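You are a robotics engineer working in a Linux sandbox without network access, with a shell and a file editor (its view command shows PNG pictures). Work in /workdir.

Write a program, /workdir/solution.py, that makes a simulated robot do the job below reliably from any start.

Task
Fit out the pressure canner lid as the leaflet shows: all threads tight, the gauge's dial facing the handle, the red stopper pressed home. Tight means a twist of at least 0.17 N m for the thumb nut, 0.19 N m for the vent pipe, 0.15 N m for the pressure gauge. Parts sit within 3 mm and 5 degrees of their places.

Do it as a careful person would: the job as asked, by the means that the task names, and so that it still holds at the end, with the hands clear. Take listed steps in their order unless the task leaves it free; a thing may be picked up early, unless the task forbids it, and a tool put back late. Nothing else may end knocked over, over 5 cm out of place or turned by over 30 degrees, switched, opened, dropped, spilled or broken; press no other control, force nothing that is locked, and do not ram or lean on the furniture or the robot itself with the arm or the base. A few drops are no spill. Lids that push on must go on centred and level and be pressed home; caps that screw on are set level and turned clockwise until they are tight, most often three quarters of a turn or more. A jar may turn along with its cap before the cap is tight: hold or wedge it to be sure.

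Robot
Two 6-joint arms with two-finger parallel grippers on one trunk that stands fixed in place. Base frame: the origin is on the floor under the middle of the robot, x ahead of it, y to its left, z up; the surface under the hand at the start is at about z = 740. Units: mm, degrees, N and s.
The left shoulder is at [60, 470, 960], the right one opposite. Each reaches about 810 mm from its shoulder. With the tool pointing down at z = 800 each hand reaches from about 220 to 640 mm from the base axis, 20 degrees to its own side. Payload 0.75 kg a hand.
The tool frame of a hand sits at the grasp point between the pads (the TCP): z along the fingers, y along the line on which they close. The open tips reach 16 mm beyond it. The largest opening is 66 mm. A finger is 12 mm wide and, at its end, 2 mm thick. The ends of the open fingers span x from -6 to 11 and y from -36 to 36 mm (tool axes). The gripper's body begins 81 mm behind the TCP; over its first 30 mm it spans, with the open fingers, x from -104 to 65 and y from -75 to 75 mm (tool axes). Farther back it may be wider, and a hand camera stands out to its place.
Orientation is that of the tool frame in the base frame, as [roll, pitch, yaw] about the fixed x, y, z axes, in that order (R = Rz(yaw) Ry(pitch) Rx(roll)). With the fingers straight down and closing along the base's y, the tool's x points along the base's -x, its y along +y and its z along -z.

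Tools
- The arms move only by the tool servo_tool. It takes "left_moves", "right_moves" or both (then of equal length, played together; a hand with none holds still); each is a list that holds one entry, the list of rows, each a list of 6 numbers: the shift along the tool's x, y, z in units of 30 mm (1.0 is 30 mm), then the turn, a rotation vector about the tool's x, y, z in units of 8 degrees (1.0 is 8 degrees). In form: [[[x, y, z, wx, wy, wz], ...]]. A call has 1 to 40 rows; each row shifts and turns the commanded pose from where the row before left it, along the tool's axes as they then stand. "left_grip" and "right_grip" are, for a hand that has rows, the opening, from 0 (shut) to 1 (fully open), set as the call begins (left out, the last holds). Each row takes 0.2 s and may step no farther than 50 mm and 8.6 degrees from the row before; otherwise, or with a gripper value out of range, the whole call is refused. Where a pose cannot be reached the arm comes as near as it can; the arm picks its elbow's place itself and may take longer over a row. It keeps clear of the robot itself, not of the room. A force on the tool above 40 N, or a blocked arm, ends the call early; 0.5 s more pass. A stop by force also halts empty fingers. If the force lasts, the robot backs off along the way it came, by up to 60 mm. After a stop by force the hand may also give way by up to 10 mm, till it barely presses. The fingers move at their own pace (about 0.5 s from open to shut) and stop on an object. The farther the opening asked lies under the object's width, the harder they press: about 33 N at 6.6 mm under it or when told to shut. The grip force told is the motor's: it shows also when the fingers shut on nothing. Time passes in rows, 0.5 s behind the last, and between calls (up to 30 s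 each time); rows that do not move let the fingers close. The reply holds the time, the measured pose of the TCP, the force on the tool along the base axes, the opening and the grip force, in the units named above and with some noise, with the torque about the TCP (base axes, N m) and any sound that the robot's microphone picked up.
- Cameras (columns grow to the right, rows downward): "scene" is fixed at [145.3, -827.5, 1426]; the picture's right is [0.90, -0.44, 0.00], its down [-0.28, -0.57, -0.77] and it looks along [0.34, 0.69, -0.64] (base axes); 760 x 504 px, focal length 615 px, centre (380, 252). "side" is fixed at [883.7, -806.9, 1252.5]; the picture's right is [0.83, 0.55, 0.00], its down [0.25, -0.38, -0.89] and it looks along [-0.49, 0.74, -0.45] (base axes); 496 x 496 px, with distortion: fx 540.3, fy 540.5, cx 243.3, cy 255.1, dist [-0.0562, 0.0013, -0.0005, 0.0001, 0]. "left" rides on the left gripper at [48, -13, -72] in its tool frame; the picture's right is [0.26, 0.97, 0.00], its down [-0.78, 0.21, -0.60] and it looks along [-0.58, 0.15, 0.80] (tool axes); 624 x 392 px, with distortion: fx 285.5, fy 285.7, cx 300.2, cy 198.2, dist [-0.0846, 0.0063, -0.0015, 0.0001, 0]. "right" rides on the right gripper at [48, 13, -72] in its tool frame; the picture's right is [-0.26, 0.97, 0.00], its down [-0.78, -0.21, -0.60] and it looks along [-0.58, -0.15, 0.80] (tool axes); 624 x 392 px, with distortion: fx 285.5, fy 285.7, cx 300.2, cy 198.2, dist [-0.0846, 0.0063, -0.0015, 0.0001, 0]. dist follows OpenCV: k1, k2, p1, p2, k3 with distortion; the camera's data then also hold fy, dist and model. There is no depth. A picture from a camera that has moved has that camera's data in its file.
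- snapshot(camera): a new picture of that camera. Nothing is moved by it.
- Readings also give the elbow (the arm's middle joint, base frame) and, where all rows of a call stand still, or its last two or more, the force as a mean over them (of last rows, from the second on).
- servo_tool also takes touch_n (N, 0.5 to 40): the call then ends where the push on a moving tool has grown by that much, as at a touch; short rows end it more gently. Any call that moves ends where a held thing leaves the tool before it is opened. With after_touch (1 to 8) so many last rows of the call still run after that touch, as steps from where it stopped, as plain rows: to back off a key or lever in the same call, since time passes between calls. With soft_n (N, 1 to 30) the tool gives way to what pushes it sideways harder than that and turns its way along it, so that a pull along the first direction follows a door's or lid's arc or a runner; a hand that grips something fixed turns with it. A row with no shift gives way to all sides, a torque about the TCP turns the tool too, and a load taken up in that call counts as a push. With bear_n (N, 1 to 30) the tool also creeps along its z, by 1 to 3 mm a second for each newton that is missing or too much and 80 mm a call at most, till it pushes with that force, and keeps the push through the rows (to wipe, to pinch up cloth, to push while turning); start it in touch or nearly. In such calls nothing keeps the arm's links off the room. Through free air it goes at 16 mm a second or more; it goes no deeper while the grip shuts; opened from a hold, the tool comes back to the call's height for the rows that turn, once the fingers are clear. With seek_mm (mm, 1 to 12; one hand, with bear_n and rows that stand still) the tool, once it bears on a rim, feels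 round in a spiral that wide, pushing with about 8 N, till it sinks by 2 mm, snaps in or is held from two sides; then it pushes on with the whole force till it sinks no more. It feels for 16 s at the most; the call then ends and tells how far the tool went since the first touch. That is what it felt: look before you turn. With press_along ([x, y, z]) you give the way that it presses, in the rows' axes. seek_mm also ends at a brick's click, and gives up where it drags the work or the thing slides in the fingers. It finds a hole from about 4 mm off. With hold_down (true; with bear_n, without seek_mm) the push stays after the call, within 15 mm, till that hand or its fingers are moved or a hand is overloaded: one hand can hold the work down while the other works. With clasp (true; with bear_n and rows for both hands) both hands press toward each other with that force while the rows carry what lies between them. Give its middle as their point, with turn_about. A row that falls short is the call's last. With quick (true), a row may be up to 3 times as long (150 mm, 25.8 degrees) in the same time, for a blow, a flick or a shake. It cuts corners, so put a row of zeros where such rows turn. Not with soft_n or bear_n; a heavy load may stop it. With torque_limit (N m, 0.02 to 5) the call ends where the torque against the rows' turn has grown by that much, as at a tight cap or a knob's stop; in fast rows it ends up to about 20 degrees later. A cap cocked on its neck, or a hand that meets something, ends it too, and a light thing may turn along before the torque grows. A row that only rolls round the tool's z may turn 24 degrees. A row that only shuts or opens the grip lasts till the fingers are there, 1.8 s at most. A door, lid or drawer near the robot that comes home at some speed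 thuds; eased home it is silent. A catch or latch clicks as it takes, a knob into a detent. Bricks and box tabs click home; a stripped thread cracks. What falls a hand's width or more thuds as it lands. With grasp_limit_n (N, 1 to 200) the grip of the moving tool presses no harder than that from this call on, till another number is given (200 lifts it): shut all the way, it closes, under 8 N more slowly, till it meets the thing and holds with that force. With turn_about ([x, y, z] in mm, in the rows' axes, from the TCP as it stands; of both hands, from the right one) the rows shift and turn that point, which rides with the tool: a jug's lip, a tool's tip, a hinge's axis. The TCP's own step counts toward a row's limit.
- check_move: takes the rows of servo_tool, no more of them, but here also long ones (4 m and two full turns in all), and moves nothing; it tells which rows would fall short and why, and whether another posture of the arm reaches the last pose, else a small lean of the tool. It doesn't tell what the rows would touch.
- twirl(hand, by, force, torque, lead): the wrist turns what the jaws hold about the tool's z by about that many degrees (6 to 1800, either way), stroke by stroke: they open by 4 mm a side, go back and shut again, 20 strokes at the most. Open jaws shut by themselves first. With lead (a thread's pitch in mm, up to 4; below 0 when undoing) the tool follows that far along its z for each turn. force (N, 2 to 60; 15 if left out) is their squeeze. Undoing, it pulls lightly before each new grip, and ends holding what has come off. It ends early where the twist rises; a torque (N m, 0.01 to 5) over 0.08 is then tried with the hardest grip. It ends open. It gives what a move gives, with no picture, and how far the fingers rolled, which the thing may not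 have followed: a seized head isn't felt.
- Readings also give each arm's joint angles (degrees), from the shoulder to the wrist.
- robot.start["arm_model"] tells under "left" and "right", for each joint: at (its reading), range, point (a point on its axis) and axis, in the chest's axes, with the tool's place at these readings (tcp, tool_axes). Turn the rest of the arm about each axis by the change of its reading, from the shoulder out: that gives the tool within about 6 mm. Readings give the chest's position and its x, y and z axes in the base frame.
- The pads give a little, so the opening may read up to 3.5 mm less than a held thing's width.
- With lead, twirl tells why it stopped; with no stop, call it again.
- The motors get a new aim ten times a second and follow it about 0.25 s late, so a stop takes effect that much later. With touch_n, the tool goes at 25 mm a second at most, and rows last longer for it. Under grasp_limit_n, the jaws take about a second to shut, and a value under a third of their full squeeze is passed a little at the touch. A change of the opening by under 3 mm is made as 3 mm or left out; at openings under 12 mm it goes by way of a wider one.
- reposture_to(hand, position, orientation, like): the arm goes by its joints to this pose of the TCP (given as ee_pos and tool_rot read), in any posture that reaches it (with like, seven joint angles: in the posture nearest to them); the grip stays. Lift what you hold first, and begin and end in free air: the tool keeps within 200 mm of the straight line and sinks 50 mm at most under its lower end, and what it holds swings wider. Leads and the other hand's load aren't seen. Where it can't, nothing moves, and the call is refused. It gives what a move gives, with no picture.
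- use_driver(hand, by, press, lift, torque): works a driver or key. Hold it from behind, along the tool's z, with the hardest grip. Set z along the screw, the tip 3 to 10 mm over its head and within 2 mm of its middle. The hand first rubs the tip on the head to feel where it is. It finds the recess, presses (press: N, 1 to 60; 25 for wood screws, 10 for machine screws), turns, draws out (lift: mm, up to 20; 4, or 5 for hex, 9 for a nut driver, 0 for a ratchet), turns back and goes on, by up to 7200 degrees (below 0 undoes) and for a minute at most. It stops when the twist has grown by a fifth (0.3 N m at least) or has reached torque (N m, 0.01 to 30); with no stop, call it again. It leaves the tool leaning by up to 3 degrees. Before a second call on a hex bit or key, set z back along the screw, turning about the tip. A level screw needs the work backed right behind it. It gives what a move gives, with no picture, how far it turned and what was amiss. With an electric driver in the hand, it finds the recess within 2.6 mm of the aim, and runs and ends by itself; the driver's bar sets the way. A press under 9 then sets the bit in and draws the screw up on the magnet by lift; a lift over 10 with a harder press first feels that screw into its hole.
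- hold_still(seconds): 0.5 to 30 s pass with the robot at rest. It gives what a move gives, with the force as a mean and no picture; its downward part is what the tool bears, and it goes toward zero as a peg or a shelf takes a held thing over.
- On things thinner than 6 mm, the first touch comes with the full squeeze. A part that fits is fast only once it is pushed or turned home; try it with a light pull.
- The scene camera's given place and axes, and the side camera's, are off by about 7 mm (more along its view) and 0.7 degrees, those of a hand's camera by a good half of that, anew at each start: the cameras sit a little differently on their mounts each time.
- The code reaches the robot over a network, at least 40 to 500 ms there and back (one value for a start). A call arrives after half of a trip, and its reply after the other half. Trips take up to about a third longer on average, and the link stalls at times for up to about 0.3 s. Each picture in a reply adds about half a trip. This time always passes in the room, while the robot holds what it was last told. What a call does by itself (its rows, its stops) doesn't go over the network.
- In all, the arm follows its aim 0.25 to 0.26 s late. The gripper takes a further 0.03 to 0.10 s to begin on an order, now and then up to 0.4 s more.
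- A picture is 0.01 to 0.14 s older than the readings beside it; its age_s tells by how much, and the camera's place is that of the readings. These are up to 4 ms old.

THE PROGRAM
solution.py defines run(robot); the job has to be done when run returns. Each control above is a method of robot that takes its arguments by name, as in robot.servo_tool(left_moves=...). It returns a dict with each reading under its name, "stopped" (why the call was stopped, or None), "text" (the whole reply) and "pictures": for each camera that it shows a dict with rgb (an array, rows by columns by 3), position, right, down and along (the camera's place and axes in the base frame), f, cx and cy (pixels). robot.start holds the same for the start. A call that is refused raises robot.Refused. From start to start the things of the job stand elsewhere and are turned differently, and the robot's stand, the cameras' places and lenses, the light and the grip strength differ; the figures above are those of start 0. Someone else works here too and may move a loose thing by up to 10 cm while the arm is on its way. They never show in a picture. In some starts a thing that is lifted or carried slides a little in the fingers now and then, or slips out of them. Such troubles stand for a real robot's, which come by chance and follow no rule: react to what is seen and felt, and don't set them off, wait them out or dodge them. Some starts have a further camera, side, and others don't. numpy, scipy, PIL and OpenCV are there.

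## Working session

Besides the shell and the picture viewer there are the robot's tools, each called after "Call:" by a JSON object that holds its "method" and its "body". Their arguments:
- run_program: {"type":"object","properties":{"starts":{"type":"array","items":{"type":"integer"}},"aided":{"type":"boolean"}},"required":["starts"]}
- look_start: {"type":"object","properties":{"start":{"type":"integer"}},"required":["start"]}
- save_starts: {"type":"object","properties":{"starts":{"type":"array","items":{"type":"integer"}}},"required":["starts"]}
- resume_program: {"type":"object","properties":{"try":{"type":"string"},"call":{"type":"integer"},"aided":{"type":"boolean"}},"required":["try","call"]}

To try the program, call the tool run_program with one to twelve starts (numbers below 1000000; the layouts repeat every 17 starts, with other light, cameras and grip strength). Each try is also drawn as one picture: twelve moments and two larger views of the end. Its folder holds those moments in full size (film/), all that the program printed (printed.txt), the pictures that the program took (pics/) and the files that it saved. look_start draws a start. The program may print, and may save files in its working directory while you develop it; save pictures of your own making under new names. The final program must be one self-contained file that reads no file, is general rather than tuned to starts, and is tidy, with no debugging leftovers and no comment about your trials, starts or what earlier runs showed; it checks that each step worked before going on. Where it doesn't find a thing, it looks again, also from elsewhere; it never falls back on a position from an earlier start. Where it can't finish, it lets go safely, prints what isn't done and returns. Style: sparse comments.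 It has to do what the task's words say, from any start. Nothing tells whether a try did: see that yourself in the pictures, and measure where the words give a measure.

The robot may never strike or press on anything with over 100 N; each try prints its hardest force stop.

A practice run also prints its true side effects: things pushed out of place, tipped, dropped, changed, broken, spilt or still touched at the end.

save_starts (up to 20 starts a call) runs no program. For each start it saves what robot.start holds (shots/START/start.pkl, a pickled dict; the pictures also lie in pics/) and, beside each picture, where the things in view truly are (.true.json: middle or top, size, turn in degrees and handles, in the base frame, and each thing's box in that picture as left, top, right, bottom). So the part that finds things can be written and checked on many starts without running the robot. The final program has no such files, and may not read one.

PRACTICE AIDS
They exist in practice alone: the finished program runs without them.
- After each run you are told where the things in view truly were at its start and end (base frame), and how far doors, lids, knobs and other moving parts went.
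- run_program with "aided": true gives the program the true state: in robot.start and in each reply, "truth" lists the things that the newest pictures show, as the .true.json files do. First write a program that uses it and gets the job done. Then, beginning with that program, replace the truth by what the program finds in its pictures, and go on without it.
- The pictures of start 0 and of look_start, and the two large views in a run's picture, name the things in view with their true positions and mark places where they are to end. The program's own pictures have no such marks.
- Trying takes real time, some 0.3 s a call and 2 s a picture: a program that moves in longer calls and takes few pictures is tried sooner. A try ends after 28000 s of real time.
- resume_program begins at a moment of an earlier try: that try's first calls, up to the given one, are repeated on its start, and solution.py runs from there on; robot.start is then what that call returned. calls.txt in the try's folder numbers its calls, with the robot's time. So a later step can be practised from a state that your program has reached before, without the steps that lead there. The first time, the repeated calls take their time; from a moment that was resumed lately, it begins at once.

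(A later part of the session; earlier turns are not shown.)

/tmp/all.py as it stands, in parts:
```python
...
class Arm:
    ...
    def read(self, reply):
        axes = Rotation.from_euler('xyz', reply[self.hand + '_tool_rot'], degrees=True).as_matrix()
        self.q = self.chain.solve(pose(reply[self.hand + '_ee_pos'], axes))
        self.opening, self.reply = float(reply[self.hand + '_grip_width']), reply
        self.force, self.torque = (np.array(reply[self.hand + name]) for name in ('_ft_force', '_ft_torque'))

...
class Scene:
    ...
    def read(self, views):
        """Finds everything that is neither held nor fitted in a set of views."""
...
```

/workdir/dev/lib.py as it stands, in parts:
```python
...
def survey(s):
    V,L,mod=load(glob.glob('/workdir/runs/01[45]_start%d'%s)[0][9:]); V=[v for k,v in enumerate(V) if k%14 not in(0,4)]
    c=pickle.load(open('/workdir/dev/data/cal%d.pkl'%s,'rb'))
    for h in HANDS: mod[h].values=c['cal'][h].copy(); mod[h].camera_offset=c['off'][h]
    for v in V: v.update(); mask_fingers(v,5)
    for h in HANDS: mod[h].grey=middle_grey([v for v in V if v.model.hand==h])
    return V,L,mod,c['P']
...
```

```bash
cd /workdir; cat > dev/t25.py <<'E'
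exec(open('/workdir/dev/lib.py').read())
ims=[]
for s in (7,1,13):
    V,L,mod,P=survey(s)
    ims+= [V[k].rgb[::-1,::-1,::-1] for k in (11,23)]
cv2.imwrite('v/a.png',np.vstack([np.hstack(ims[k:k+2]) for k in (0,2,4)]))
E
python3 dev/t25.py; cat dev/mont.py; cat runs/013_start7/printed.txt | head -60; cat runs/012_start7/printed.txt | head -60
```

```text
import cv2,numpy as np,sys
def mont(ims,cols,out,scale=1.0):
    ims=[cv2.imread(i) if isinstance(i,str) else i for i in ims]
    h=max(i.shape[0] for i in ims);w=max(i.shape[1] for i in ims)
    rows=(len(ims)+cols-1)//cols
    M=np.zeros((rows*h,cols*w,3),np.uint8)
    for k,i in enumerate(ims): M[k//cols*h:k//cols*h+i.shape[0],k%cols*w:k%cols*w+i.shape[1]]=i
    if scale!=1: M=cv2.resize(M,None,fx=scale,fy=scale,interpolation=cv2.INTER_CUBIC if scale>1 else cv2.INTER_AREA)
    cv2.imwrite(out,M)
if __name__=='__main__':
    mont(sys.argv[4:],int(sys.argv[2]),sys.argv[1],float(sys.argv[3]))
  4.7 [-1.63 -0.26  0.79] [ -1.07 -16.1 ] | [-0.21  1.29 -0.16] [5.79 4.5 ]
  6.8 [-1.47 -0.49  0.96] [ -1.37 -15.8 ] | [0.23 0.47 0.32] [4.01 4.4 ]
  9.0 [-1.79 -0.12  0.81] [ -0.55 -16.9 ] | [-0.04  0.93  0.12] [5.23 4.3 ]
 11.2 [-1.27 -0.93  1.2 ] [ -2.41 -16.2 ] | [0.25 0.46 0.3 ] [3.95 4.6 ]
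 13.4 [-1.51 -0.45  0.86] [ -1.57 -16.  ] | [0.08 0.69 0.24] [4.63 4.2 ]
 15.6 [-1.98 -0.11  0.99] [ -0.19 -18.6 ] | [-0.05  0.55  0.52] [4.59 2.3 ]
 17.7 [-1.61 -0.33  0.84] [ -1.19 -16.3 ] | [0.45 0.24 0.32] [3.18 5.3 ]
 19.9 [-1.58 -0.14  0.72] [ -0.61 -15.1 ] | [0.08 0.77 0.15] [4.71 4.6 ]
 22.1 [-1.61 -0.54  1.05] [ -1.55 -17.3 ] | [0.27 0.07 0.67] [3.2 2.8]
 24.3 [-1.5  -0.84  1.24] [ -2.22 -17.8 ] | [0.17 0.39 0.45] [3.9 3.5]
 26.4 [-1.65 -0.37  0.93] [ -1.19 -16.9 ] | [-0.07  0.88  0.2 ] [5.15 3.7 ]
 28.6 [-1.38 -0.56  0.93] [ -1.65 -15.3 ] | [0.45 0.17 0.38] [3.07 5.  ]
hold
 36.4 [-1.36 -0.95  1.29] [ -2.35 -17.1 ] | [0.49 0.26 0.25] [3.17 5.8 ]
 38.6 [-0.95 -1.47  1.41] [ -3.91 -16.  ] | [ 0.42 -0.06  0.65] [2.73 3.5 ]
 40.7 [-1.41 -0.7   1.09] [ -1.85 -16.3 ] | [0.31 0.27 0.42] [3.46 4.2 ]
 42.9 [-1.2  -1.13  1.31] [ -2.93 -16.5 ] | [0.24 0.35 0.42] [3.73 3.9 ]
 45.1 [-1.57 -0.32  0.78] [ -1.3 -15.9] | [0.29 0.53 0.18] [3.96 5.3 ]
 47.3 [-1.66 -0.29  1.05] [ -0.36 -16.6 ] | [0.18 0.49 0.33] [4.06 4.1 ]
hold
 55.0 [-1.25 -0.99  1.22] [ -2.6 -16.3] | [0.27 0.24 0.49] [3.49 3.7 ]
hold
 62.8 [-1.36 -0.78  1.13] [ -2.07 -16.3 ] | [0.13 0.74 0.13] [4.59 4.9 ]
hold
 70.6 [-1.56 -0.52  0.97] [ -1.63 -16.8 ] | [0.36 0.09 0.56] [3.09 3.7 ]
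hold
 78.3 [-1.67 -0.46  1.02] [ -1.35 -17.5 ] | [0.02 0.95 0.03] [5.13 4.9 ]
 80.5 [-1.83 -0.    0.72] [ -0.33 -16.7 ] | [0.02 0.95 0.03] [5.13 4.9 ]
 82.7 [-1.81  0.01  0.68] [ -0.35 -16.4 ] | [0.29 0.38 0.34] [3.71 4.5 ]
 84.9 [-1.59 -0.51  0.98] [ -1.57 -17.  ] | [0.15 0.42 0.43] [4.01 3.5 ]
 87.0 [-1.76 -0.21  0.86] [ -0.79 -17.1 ] | [0.28 0.15 0.58] [3.31 3.3 ]
3x10       [-0.02  0.39  0.58 -0.05 -0.56] [ 1.81 -0.36  6.4 ]
  hold0.5  [-0.02  0.32  0.63 -0.06 -0.64] [ 1.67 -0.35  6.  ]
  hold1    [-0.02  0.3   0.56 -0.06 -0.55] [ 1.59 -0.41  5.5 ]
  hold3    [-0.02  0.23  0.49 -0.08 -0.51] [ 1.23 -0.44  4.5 ]
3x10       [-0.03  0.14  1.18 -0.03 -0.81] [ 3.59 -0.37  7.1 ]
3x10       [-0.04  0.07  1.09 -0.05 -0.75] [ 3.21 -0.54  6.  ]
3x10+2     [-0.02  0.39  0.2  -0.06 -0.27] [ 0.81 -0.38  4.5 ]
  hold0.5  [-0.01  0.32  0.25 -0.08 -0.37] [ 0.67 -0.37  4.2 ]
  hold1    [-0.04  0.32  0.2  -0.08 -0.31] [ 0.57 -0.57  3.9 ]
  hold3    [-0.03  0.25  0.2  -0.09 -0.34] [ 0.35 -0.61  3.3 ]
3x10+2     [-0.05  0.29  0.8  -0.05 -0.68] [ 2.35 -0.57  6.6 ]
3x10+2     [-0.04  0.05  0.75 -0.03 -0.28] [ 3.01 -0.44  4.1 ]
10x3       [-0.04  0.34  0.3  -0.06 -0.33] [ 1.07 -0.56  4.6 ]
  hold0.5  [-0.04  0.35  0.23 -0.06 -0.27] [ 0.93 -0.54  4.3 ]
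  hold1    [-0.01  0.27  0.33 -0.08 -0.39] [ 0.89 -0.32  4.1 ]
  hold3    [-0.04  0.24  0.27 -0.09 -0.4 ] [ 0.49 -0.63  3.5 ]
10x3       [-0.01  0.31  0.75 -0.05 -0.65] [ 2.25 -0.28  6.5 ]
10x3       [-0.01  0.    0.96 -0.05 -0.56] [ 3.11 -0.24  4.8 ]
1x30       [ 0.01  0.59  0.34 -0.05 -0.53] [ 1.06 -0.06  7.1 ]
  hold0.5  [-0.01  0.62  0.03 -0.05 -0.24] [ 0.47 -0.27  5.8 ]
  hold1    [-0.02  0.64 -0.08 -0.05 -0.15] [ 0.25 -0.32  5.4 ]
  hold3    [-0.02  0.58 -0.15 -0.06 -0.12] [-0.11 -0.34  4.5 ]
1x30       [ 0.02  0.47  0.9  -0.14 -0.84] [ 2.61 -0.25  8.7 ]
1x30       [-0.01  0.31  1.4  -0.14 -1.18] [ 3.71 -0.53  9.7 ]
dither1    [ 0.11 -0.26  0.52  0.   -0.26] [1.34 1.05 0.2 ]
dither1    [ 0.12 -1.    0.78 -0.21 -0.45] [ 0.55  0.43 -5.3 ]
dither1    [ 0.05 -0.22  0.27 -0.18  0.18] [ 1.62 -0.13 -0.7 ]
  hold     [ 0.05 -0.29  0.37 -0.2   0.05] [ 1.54 -0.19 -0.8 ]
dither1.6  [ 0.1  -0.19  0.51  0.03 -0.13] [1.9  0.98 0.8 ]
dither1.6  [-0.2  -1.    0.22 -0.    0.08] [-0.58 -1.85 -8.  ]
dither1.6  [-0.05 -0.81  0.4   0.12 -0.21] [-0.22 -0.04 -5.4 ]
  hold     [-0.05 -0.77  0.36  0.12 -0.21] [-0.36 -0.03 -5.2 ]
q4 0.3 [-0.02 -0.01 -0.05  0.44  0.1 ] [-0.   -0.04  0.05 -0.   -0.01] -0.01
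q4 0.3 [ 0.   -0.01 -0.01 -0.    0.01] [ 0.01  0.02 -0.1  -0.    0.08] 0.29
q4 0.3 [-0.02 -0.06  0.11  0.42 -0.11] [-0.01 -0.02  0.02 -0.    0.  ] 0.16
q4 0.3 [ 0.04 -0.02  0.04  0.32 -0.06] [ 0.    0.01 -0.07 -0.    0.05] 0.15
q4 -0.3 [-0.04  0.   -0.02  0.1   0.01] [ 0.   -0.02 -0.01 -0.    0.03] -0.26
q4 -0.3 [ 0.   -0.06 -0.06 -0.42  0.17] [-0.    0.02 -0.1  -0.    0.08] -0.13
q4 -0.3 [-0.01  0.01 -0.04 -0.    0.03] [-0.01  0.01 -0.04 -0.    0.03] -0.43
q4 -0.3 [ 0.02 -0.02  0.03 -0.58 -0.34] [-0.01 -0.01  0.03 -0.   -0.02] -0.15
q5 0.3 [-0.01  0.06 -0.1  -0.15  0.47] [-0.   -0.03  0.05 -0.   -0.02] -0.40
q5 0.3 [ 0.02 -0.06  0.09  0.02  0.07] [-0.01  0.05 -0.14  0.03  0.28] -0.45
q5 0.3 [0. 0. 0. 0. 0.] [-0.   -0.02  0.06 -0.   -0.04] -0.11
q5 0.3 [ 0.   -0.06  0.09  0.12  0.05] [ 0.   -0.04  0.09  0.   -0.05] 0.18
q5 -0.3 [-0.01  0.06 -0.11  0.01  0.15] [ 0.   -0.05  0.08  0.   -0.04] -0.23
q5 -0.3 [0. 0. 0. 0. 0.] [ 0.    0.01 -0.07 -0.    0.05] -0.58
q5 -0.3 [-0.   -0.02  0.06 -0.06 -0.43] [0. 0. 0. 0. 0.] -0.45
q5 -0.3 [ 0.   -0.03  0.05 -0.01 -0.12] [0. 0. 0. 0. 0.] -0.63
```

View /workdir/v/a.png

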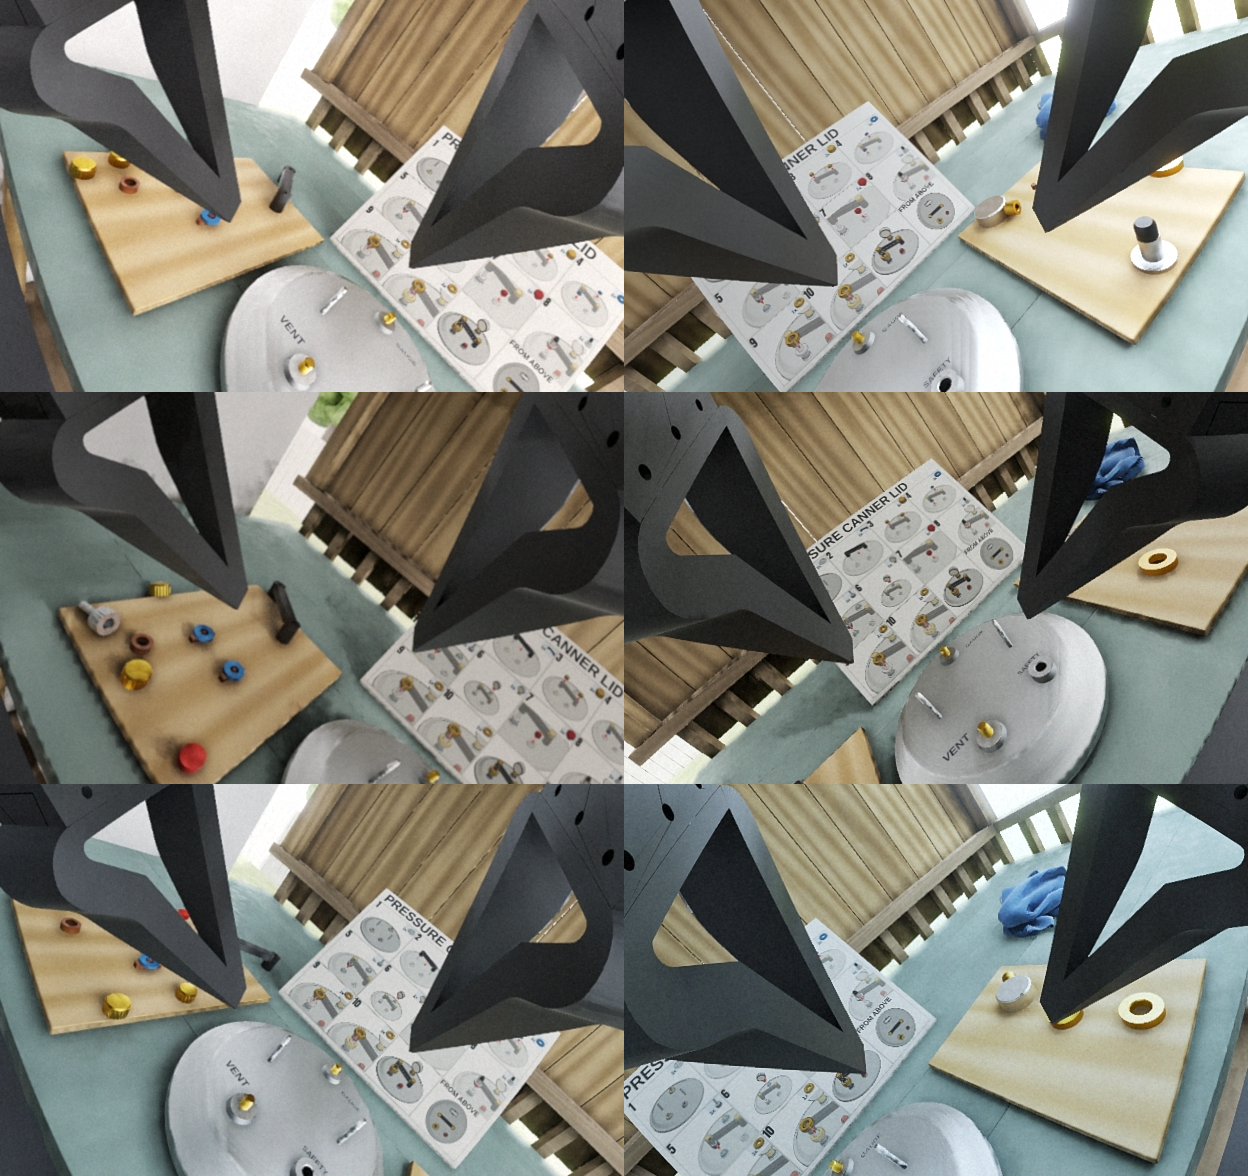

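```bash
cd /workdir; cat dev/e8.py dev/e9.py; for r in 008 009 010; do echo == $r; tail -n 45 runs/${r}_start7/printed.txt | cut -c1-260; done
```

```text
def experiment(r):
    a=Arm.__new__(Arm)
    d=r.servo_tool(left_moves=[[[0.]*6]]); r.start=d
    arms=resume(r,7); a=arms['left']; look(a)
    total=0; done=False
    for stroke in range(9):
        o=''
        while turnpos(a)<130 and not done:
            t0=turnpos(a); step=30 if abs(a.torque[2])<0.11 else 5
            roll(a,step,8); total+=turnpos(a)-t0
            o+=' %d:%.2f'%(total,a.torque[2])+str(sounds(a) or '')
            if abs(a.torque[2])>0.8 or sounds(a): done=True
            if r.n>150: done=True
        look(a); print(o,'z %.1f'%a.tool[2,3],a.opening,tr(r,'nut')[-1],tr(r,'canner lid')[0])
        if done: break
        a.grip(40); roll(a,-150-turnpos(a)); a.grip(0)
    extra(a); a.grip(45); a.move(shifted(a.tool,50*EZ)); look(a); print(tr(r,'nut'))
def experiment(r):
    arms=setup(r,7); rng=np.random.default_rng(1)
    for b in arms.values(): park(b)
    out=[]
    for h,p in(('left',(430,60,900)),('right',(400,-300,880))):
        a=arms[h]; to(a,pose(p,pointing_down(-30*a.side))); base=a.aim.copy()
        def step(d,rows=1,waits=0):
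            a.send([a.aim+d*(k+1)/rows for k in range(rows)]); out.append((h,a.reply['clock'],*a.aim,*a.motors))
            for _ in range(waits): a.send([a.aim]); out.append((h,a.reply['clock'],*a.aim,*a.motors))
        one=np.ones(6)
        for s in(1,-1): step(3*s*one,1,4)
        for s in(1,-1):
            for k in range(22): step(0.14*s*one)
        for s in(1,-1,1,-1): step(3*s*one,10,3)
        for s in(1,-1):
            for k in range(8): step(0.45*s*one,1,1)
        park(a)
    pickle.dump(out,open('id.pkl','wb'))
== 008
[([310.0, 368.0, 758.0], 61.0, 0), ([265.0, 349.0, 758.0], 159.0, 0)]
nut at 0.65 [264.78 349.97 749.79] [0. 0. 1.]
pre      #15 t=69.6 [-0.06 -0.51  0.06] tilt [ 0.28 -0.38] F [ 3.  -2.1 -6.6] M [ 0.19  0.27 -0.05] w 40.0 
shut     #16 t=70.6 [-0.14 -1.51  0.36] tilt [ 0.37 -0.58] F [ 4.7 -2.  -0.1] M [ 0.18  0.29 -0.06] w 23.4 
in hand nut 0.66 [-1.87  0.6  20.7 ] was [ 0.03  0.64 19.06] turn [-0.03 -1.47  0.  ] open 23.4
in hand nut 0.69 [-1.71  0.57 20.9 ] was [-1.87  0.6  20.7 ] turn [ 0.02  1.32 -0.  ] open 23.4
above    #26 t=79.6 [-1.69 -0.56  0.58] tilt [ 1.17 -0.98] F [ 2.9 -3.4  3. ] M [ 0.31  0.19 -0.05] w 23.4 
down1    #27 t=80.8 [-1.57  0.7  -3.53] tilt [ 0.32 -0.25] F [ 10.6 -14.6  -1. ] M [0.22 0.2  0.01] w 23.4 
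down-2   #28 t=81.8 [ 2.92 -0.66 -1.91] tilt [-0.36  0.34] F [-2.2  2.2 -3.1] M [ 0.16  0.27 -0.01] w 23.4 
down-5   #29 t=82.9 [ 0.89  0.5  -5.12] tilt [-0.02  0.11] F [ 4.3 -3.7  4.7] M [ 0.29  0.14 -0.03] w 23.4 
down-8   #30 t=84.1 [ 1.33 -0.07 -7.72] tilt [-0.38  0.06] F [ 2.6 -3.8  8.4] M [0.26 0.34 0.09] w 23.4 
in hand nut 0.70 [-2.1   0.46 20.87] was [-1.71  0.57 20.9 ] turn [-0.12  0.29  0.  ] open 23.4
   TEXT: fingers rolled: 153.0 | strokes: 5 | stopped: the arm has no room for the strokes
twirl    #32 t=117.4 [-3.61  1.03 -5.85] tilt [-0.48  0.43] F [0.  0.  0.4] M [-0.02  0.17  0.09] w 23.9 the arm has no room for the strokes
[([310.0, 368.0, 758.0], 61.0, 0), ([406.0, 77.0, 824.0], -34.0, 0)]
   TEXT: fingers rolled: 421.0 | strokes: 7
twirl    #34 t=180.1 [-1.83  1.01 -6.26] tilt [-0.64  0.21] F [ 4.5 -5.9  0.2] M [0.17 0.33 0.02] w 38.0 
[([310.0, 368.0, 758.0], 61.0, 0), ([406.0, 77.0, 822.0], -93.0, 0)]
   TEXT: fingers rolled: 3.0 | strokes: 3 | stopped: the arm has no room for the strokes
twirl    #36 t=203.7 [-3.62  3.06 -7.93] tilt [-0.91 -0.64] F [ 6.  -4.6  2. ] M [0.11 0.31 0.05] w 24.2 the arm has no room for the strokes
[([310.0, 368.0, 758.0], 61.0, 0), ([406.0, 77.0, 822.0], -93.0, 0)]
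   TEXT: fingers rolled: 15.0 | strokes: 3 | stopped: the arm has no room for the strokes
twirl    #38 t=236.3 [-4.56  4.08 -8.86] tilt [-1.3  -1.26] F [  9.2 -10.    4. ] M [0.17 0.31 0.07] w 24.7 the arm has no room for the strokes
[([310.0, 368.0, 758.0], 61.0, 0), ([406.0, 77.0, 822.0], -107.0, 0)]
[([310.0, 368.0, 758.0], 61.0, 0), ([392.0, 78.0, 835.0], -108.0, 4)]
== 009
 29:0.09 59:0.09 89:0.08 119:0.01 149:0.08 z 834.5 23.4 ([406.0, 77.0, 824.0], -32.0, 0) ([406.0, 19.0, 780.0], -90.0, 0)
 179:0.05 209:0.10 239:0.01 269:0.10 299:0.03 329:0.02 359:0.06 389:0.09 419:0.00 449:0.05 z 830.6 23.4 ([404.0, 78.0, 823.0], 28.0, 0) ([405.0, 20.0, 780.0], -89.0, 0)
 479:0.06 508:-0.02 538:0.06 568:0.07 599:0.08 629:0.08 659:0.03 689:0.02 718:0.12 724:0.00 754:0.07 z 829.3 23.1 ([404.0, 78.0, 822.0], 84.0, 0) ([405.0, 20.0, 780.0], -89.0, 0)
 783:0.08 813:0.04 843:0.07 873:0.03 903:0.04 933:0.08 963:0.09 993:0.03 1023:0.07 1053:0.10 z 828.4 23.4 ([403.0, 78.0, 821.0], 146.0, 0) ([404.0, 21.0, 780.0], -89.0, 0)
 1082:0.06 1112:0.06 1142:0.06 1172:0.07 1202:0.06 1232:0.06 1262:0.05 1292:0.06 1322:0.12 1327:0.15 1331:0.18 1336:0.28 z 828.0 23.1 ([403.0, 79.0, 820.0], -136.0, 0) ([404.0, 21.0, 780.0], -89.0, 0)
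 1365:0.11 1370:0.06 1400:0.05 1430:0.04 1460:0.03 1490:0.09 1520:0.03 1550:0.02 1580:0.03 1610:0.09 1640:0.09 z 828.1 23.9 ([403.0, 79.0, 819.0], -78.0, 0) ([404.0, 21.0, 780.0], -89.0, 0)
 1669:0.02 1699:0.06 1729:0.01 1759:0.11 1764:0.11 1769:0.09 1799:0.07 1829:0.07 1859:0.10 1889:0.06 1919:0.09 1949:0.09 z 828.2 23.9 ([403.0, 79.0, 819.0], -27.0, 0) ([404.0, 21.0, 780.0], -89.0, 0)
 1979:0.03 2009:0.05 2038:0.08 2069:0.10 2098:0.08 2128:0.08 2157:0.29 2161:0.42 2166:0.41 2172:0.33 2178:0.07 2207:0.17 2213:0.21 2219:0.00 2248:0.05 z 829.0 0.0 ([396.0, 81.0, 818.0], 137.0, 0) ([399.0, 23.0, 780.0], -87.0, 0)
 2278:0.01 2308:0.02 2338:0.02 2368:0.00 2398:-0.02 2428:0.01 2458:-0.03 2488:-0.02 2518:-0.02 2548:-0.05 z 828.7 0.0 ([425.0, 49.0, 818.0], 118.0, 0) ([423.0, -9.0, 780.0], -92.0, 0)
   TEXT: left joints allow a turn about the tool's z of: [320.0, -20.0]
[([310.0, 368.0, 758.0], 61.0, 0), ([427.0, 48.0, 818.0], 117.0, 0)]
== 010
```

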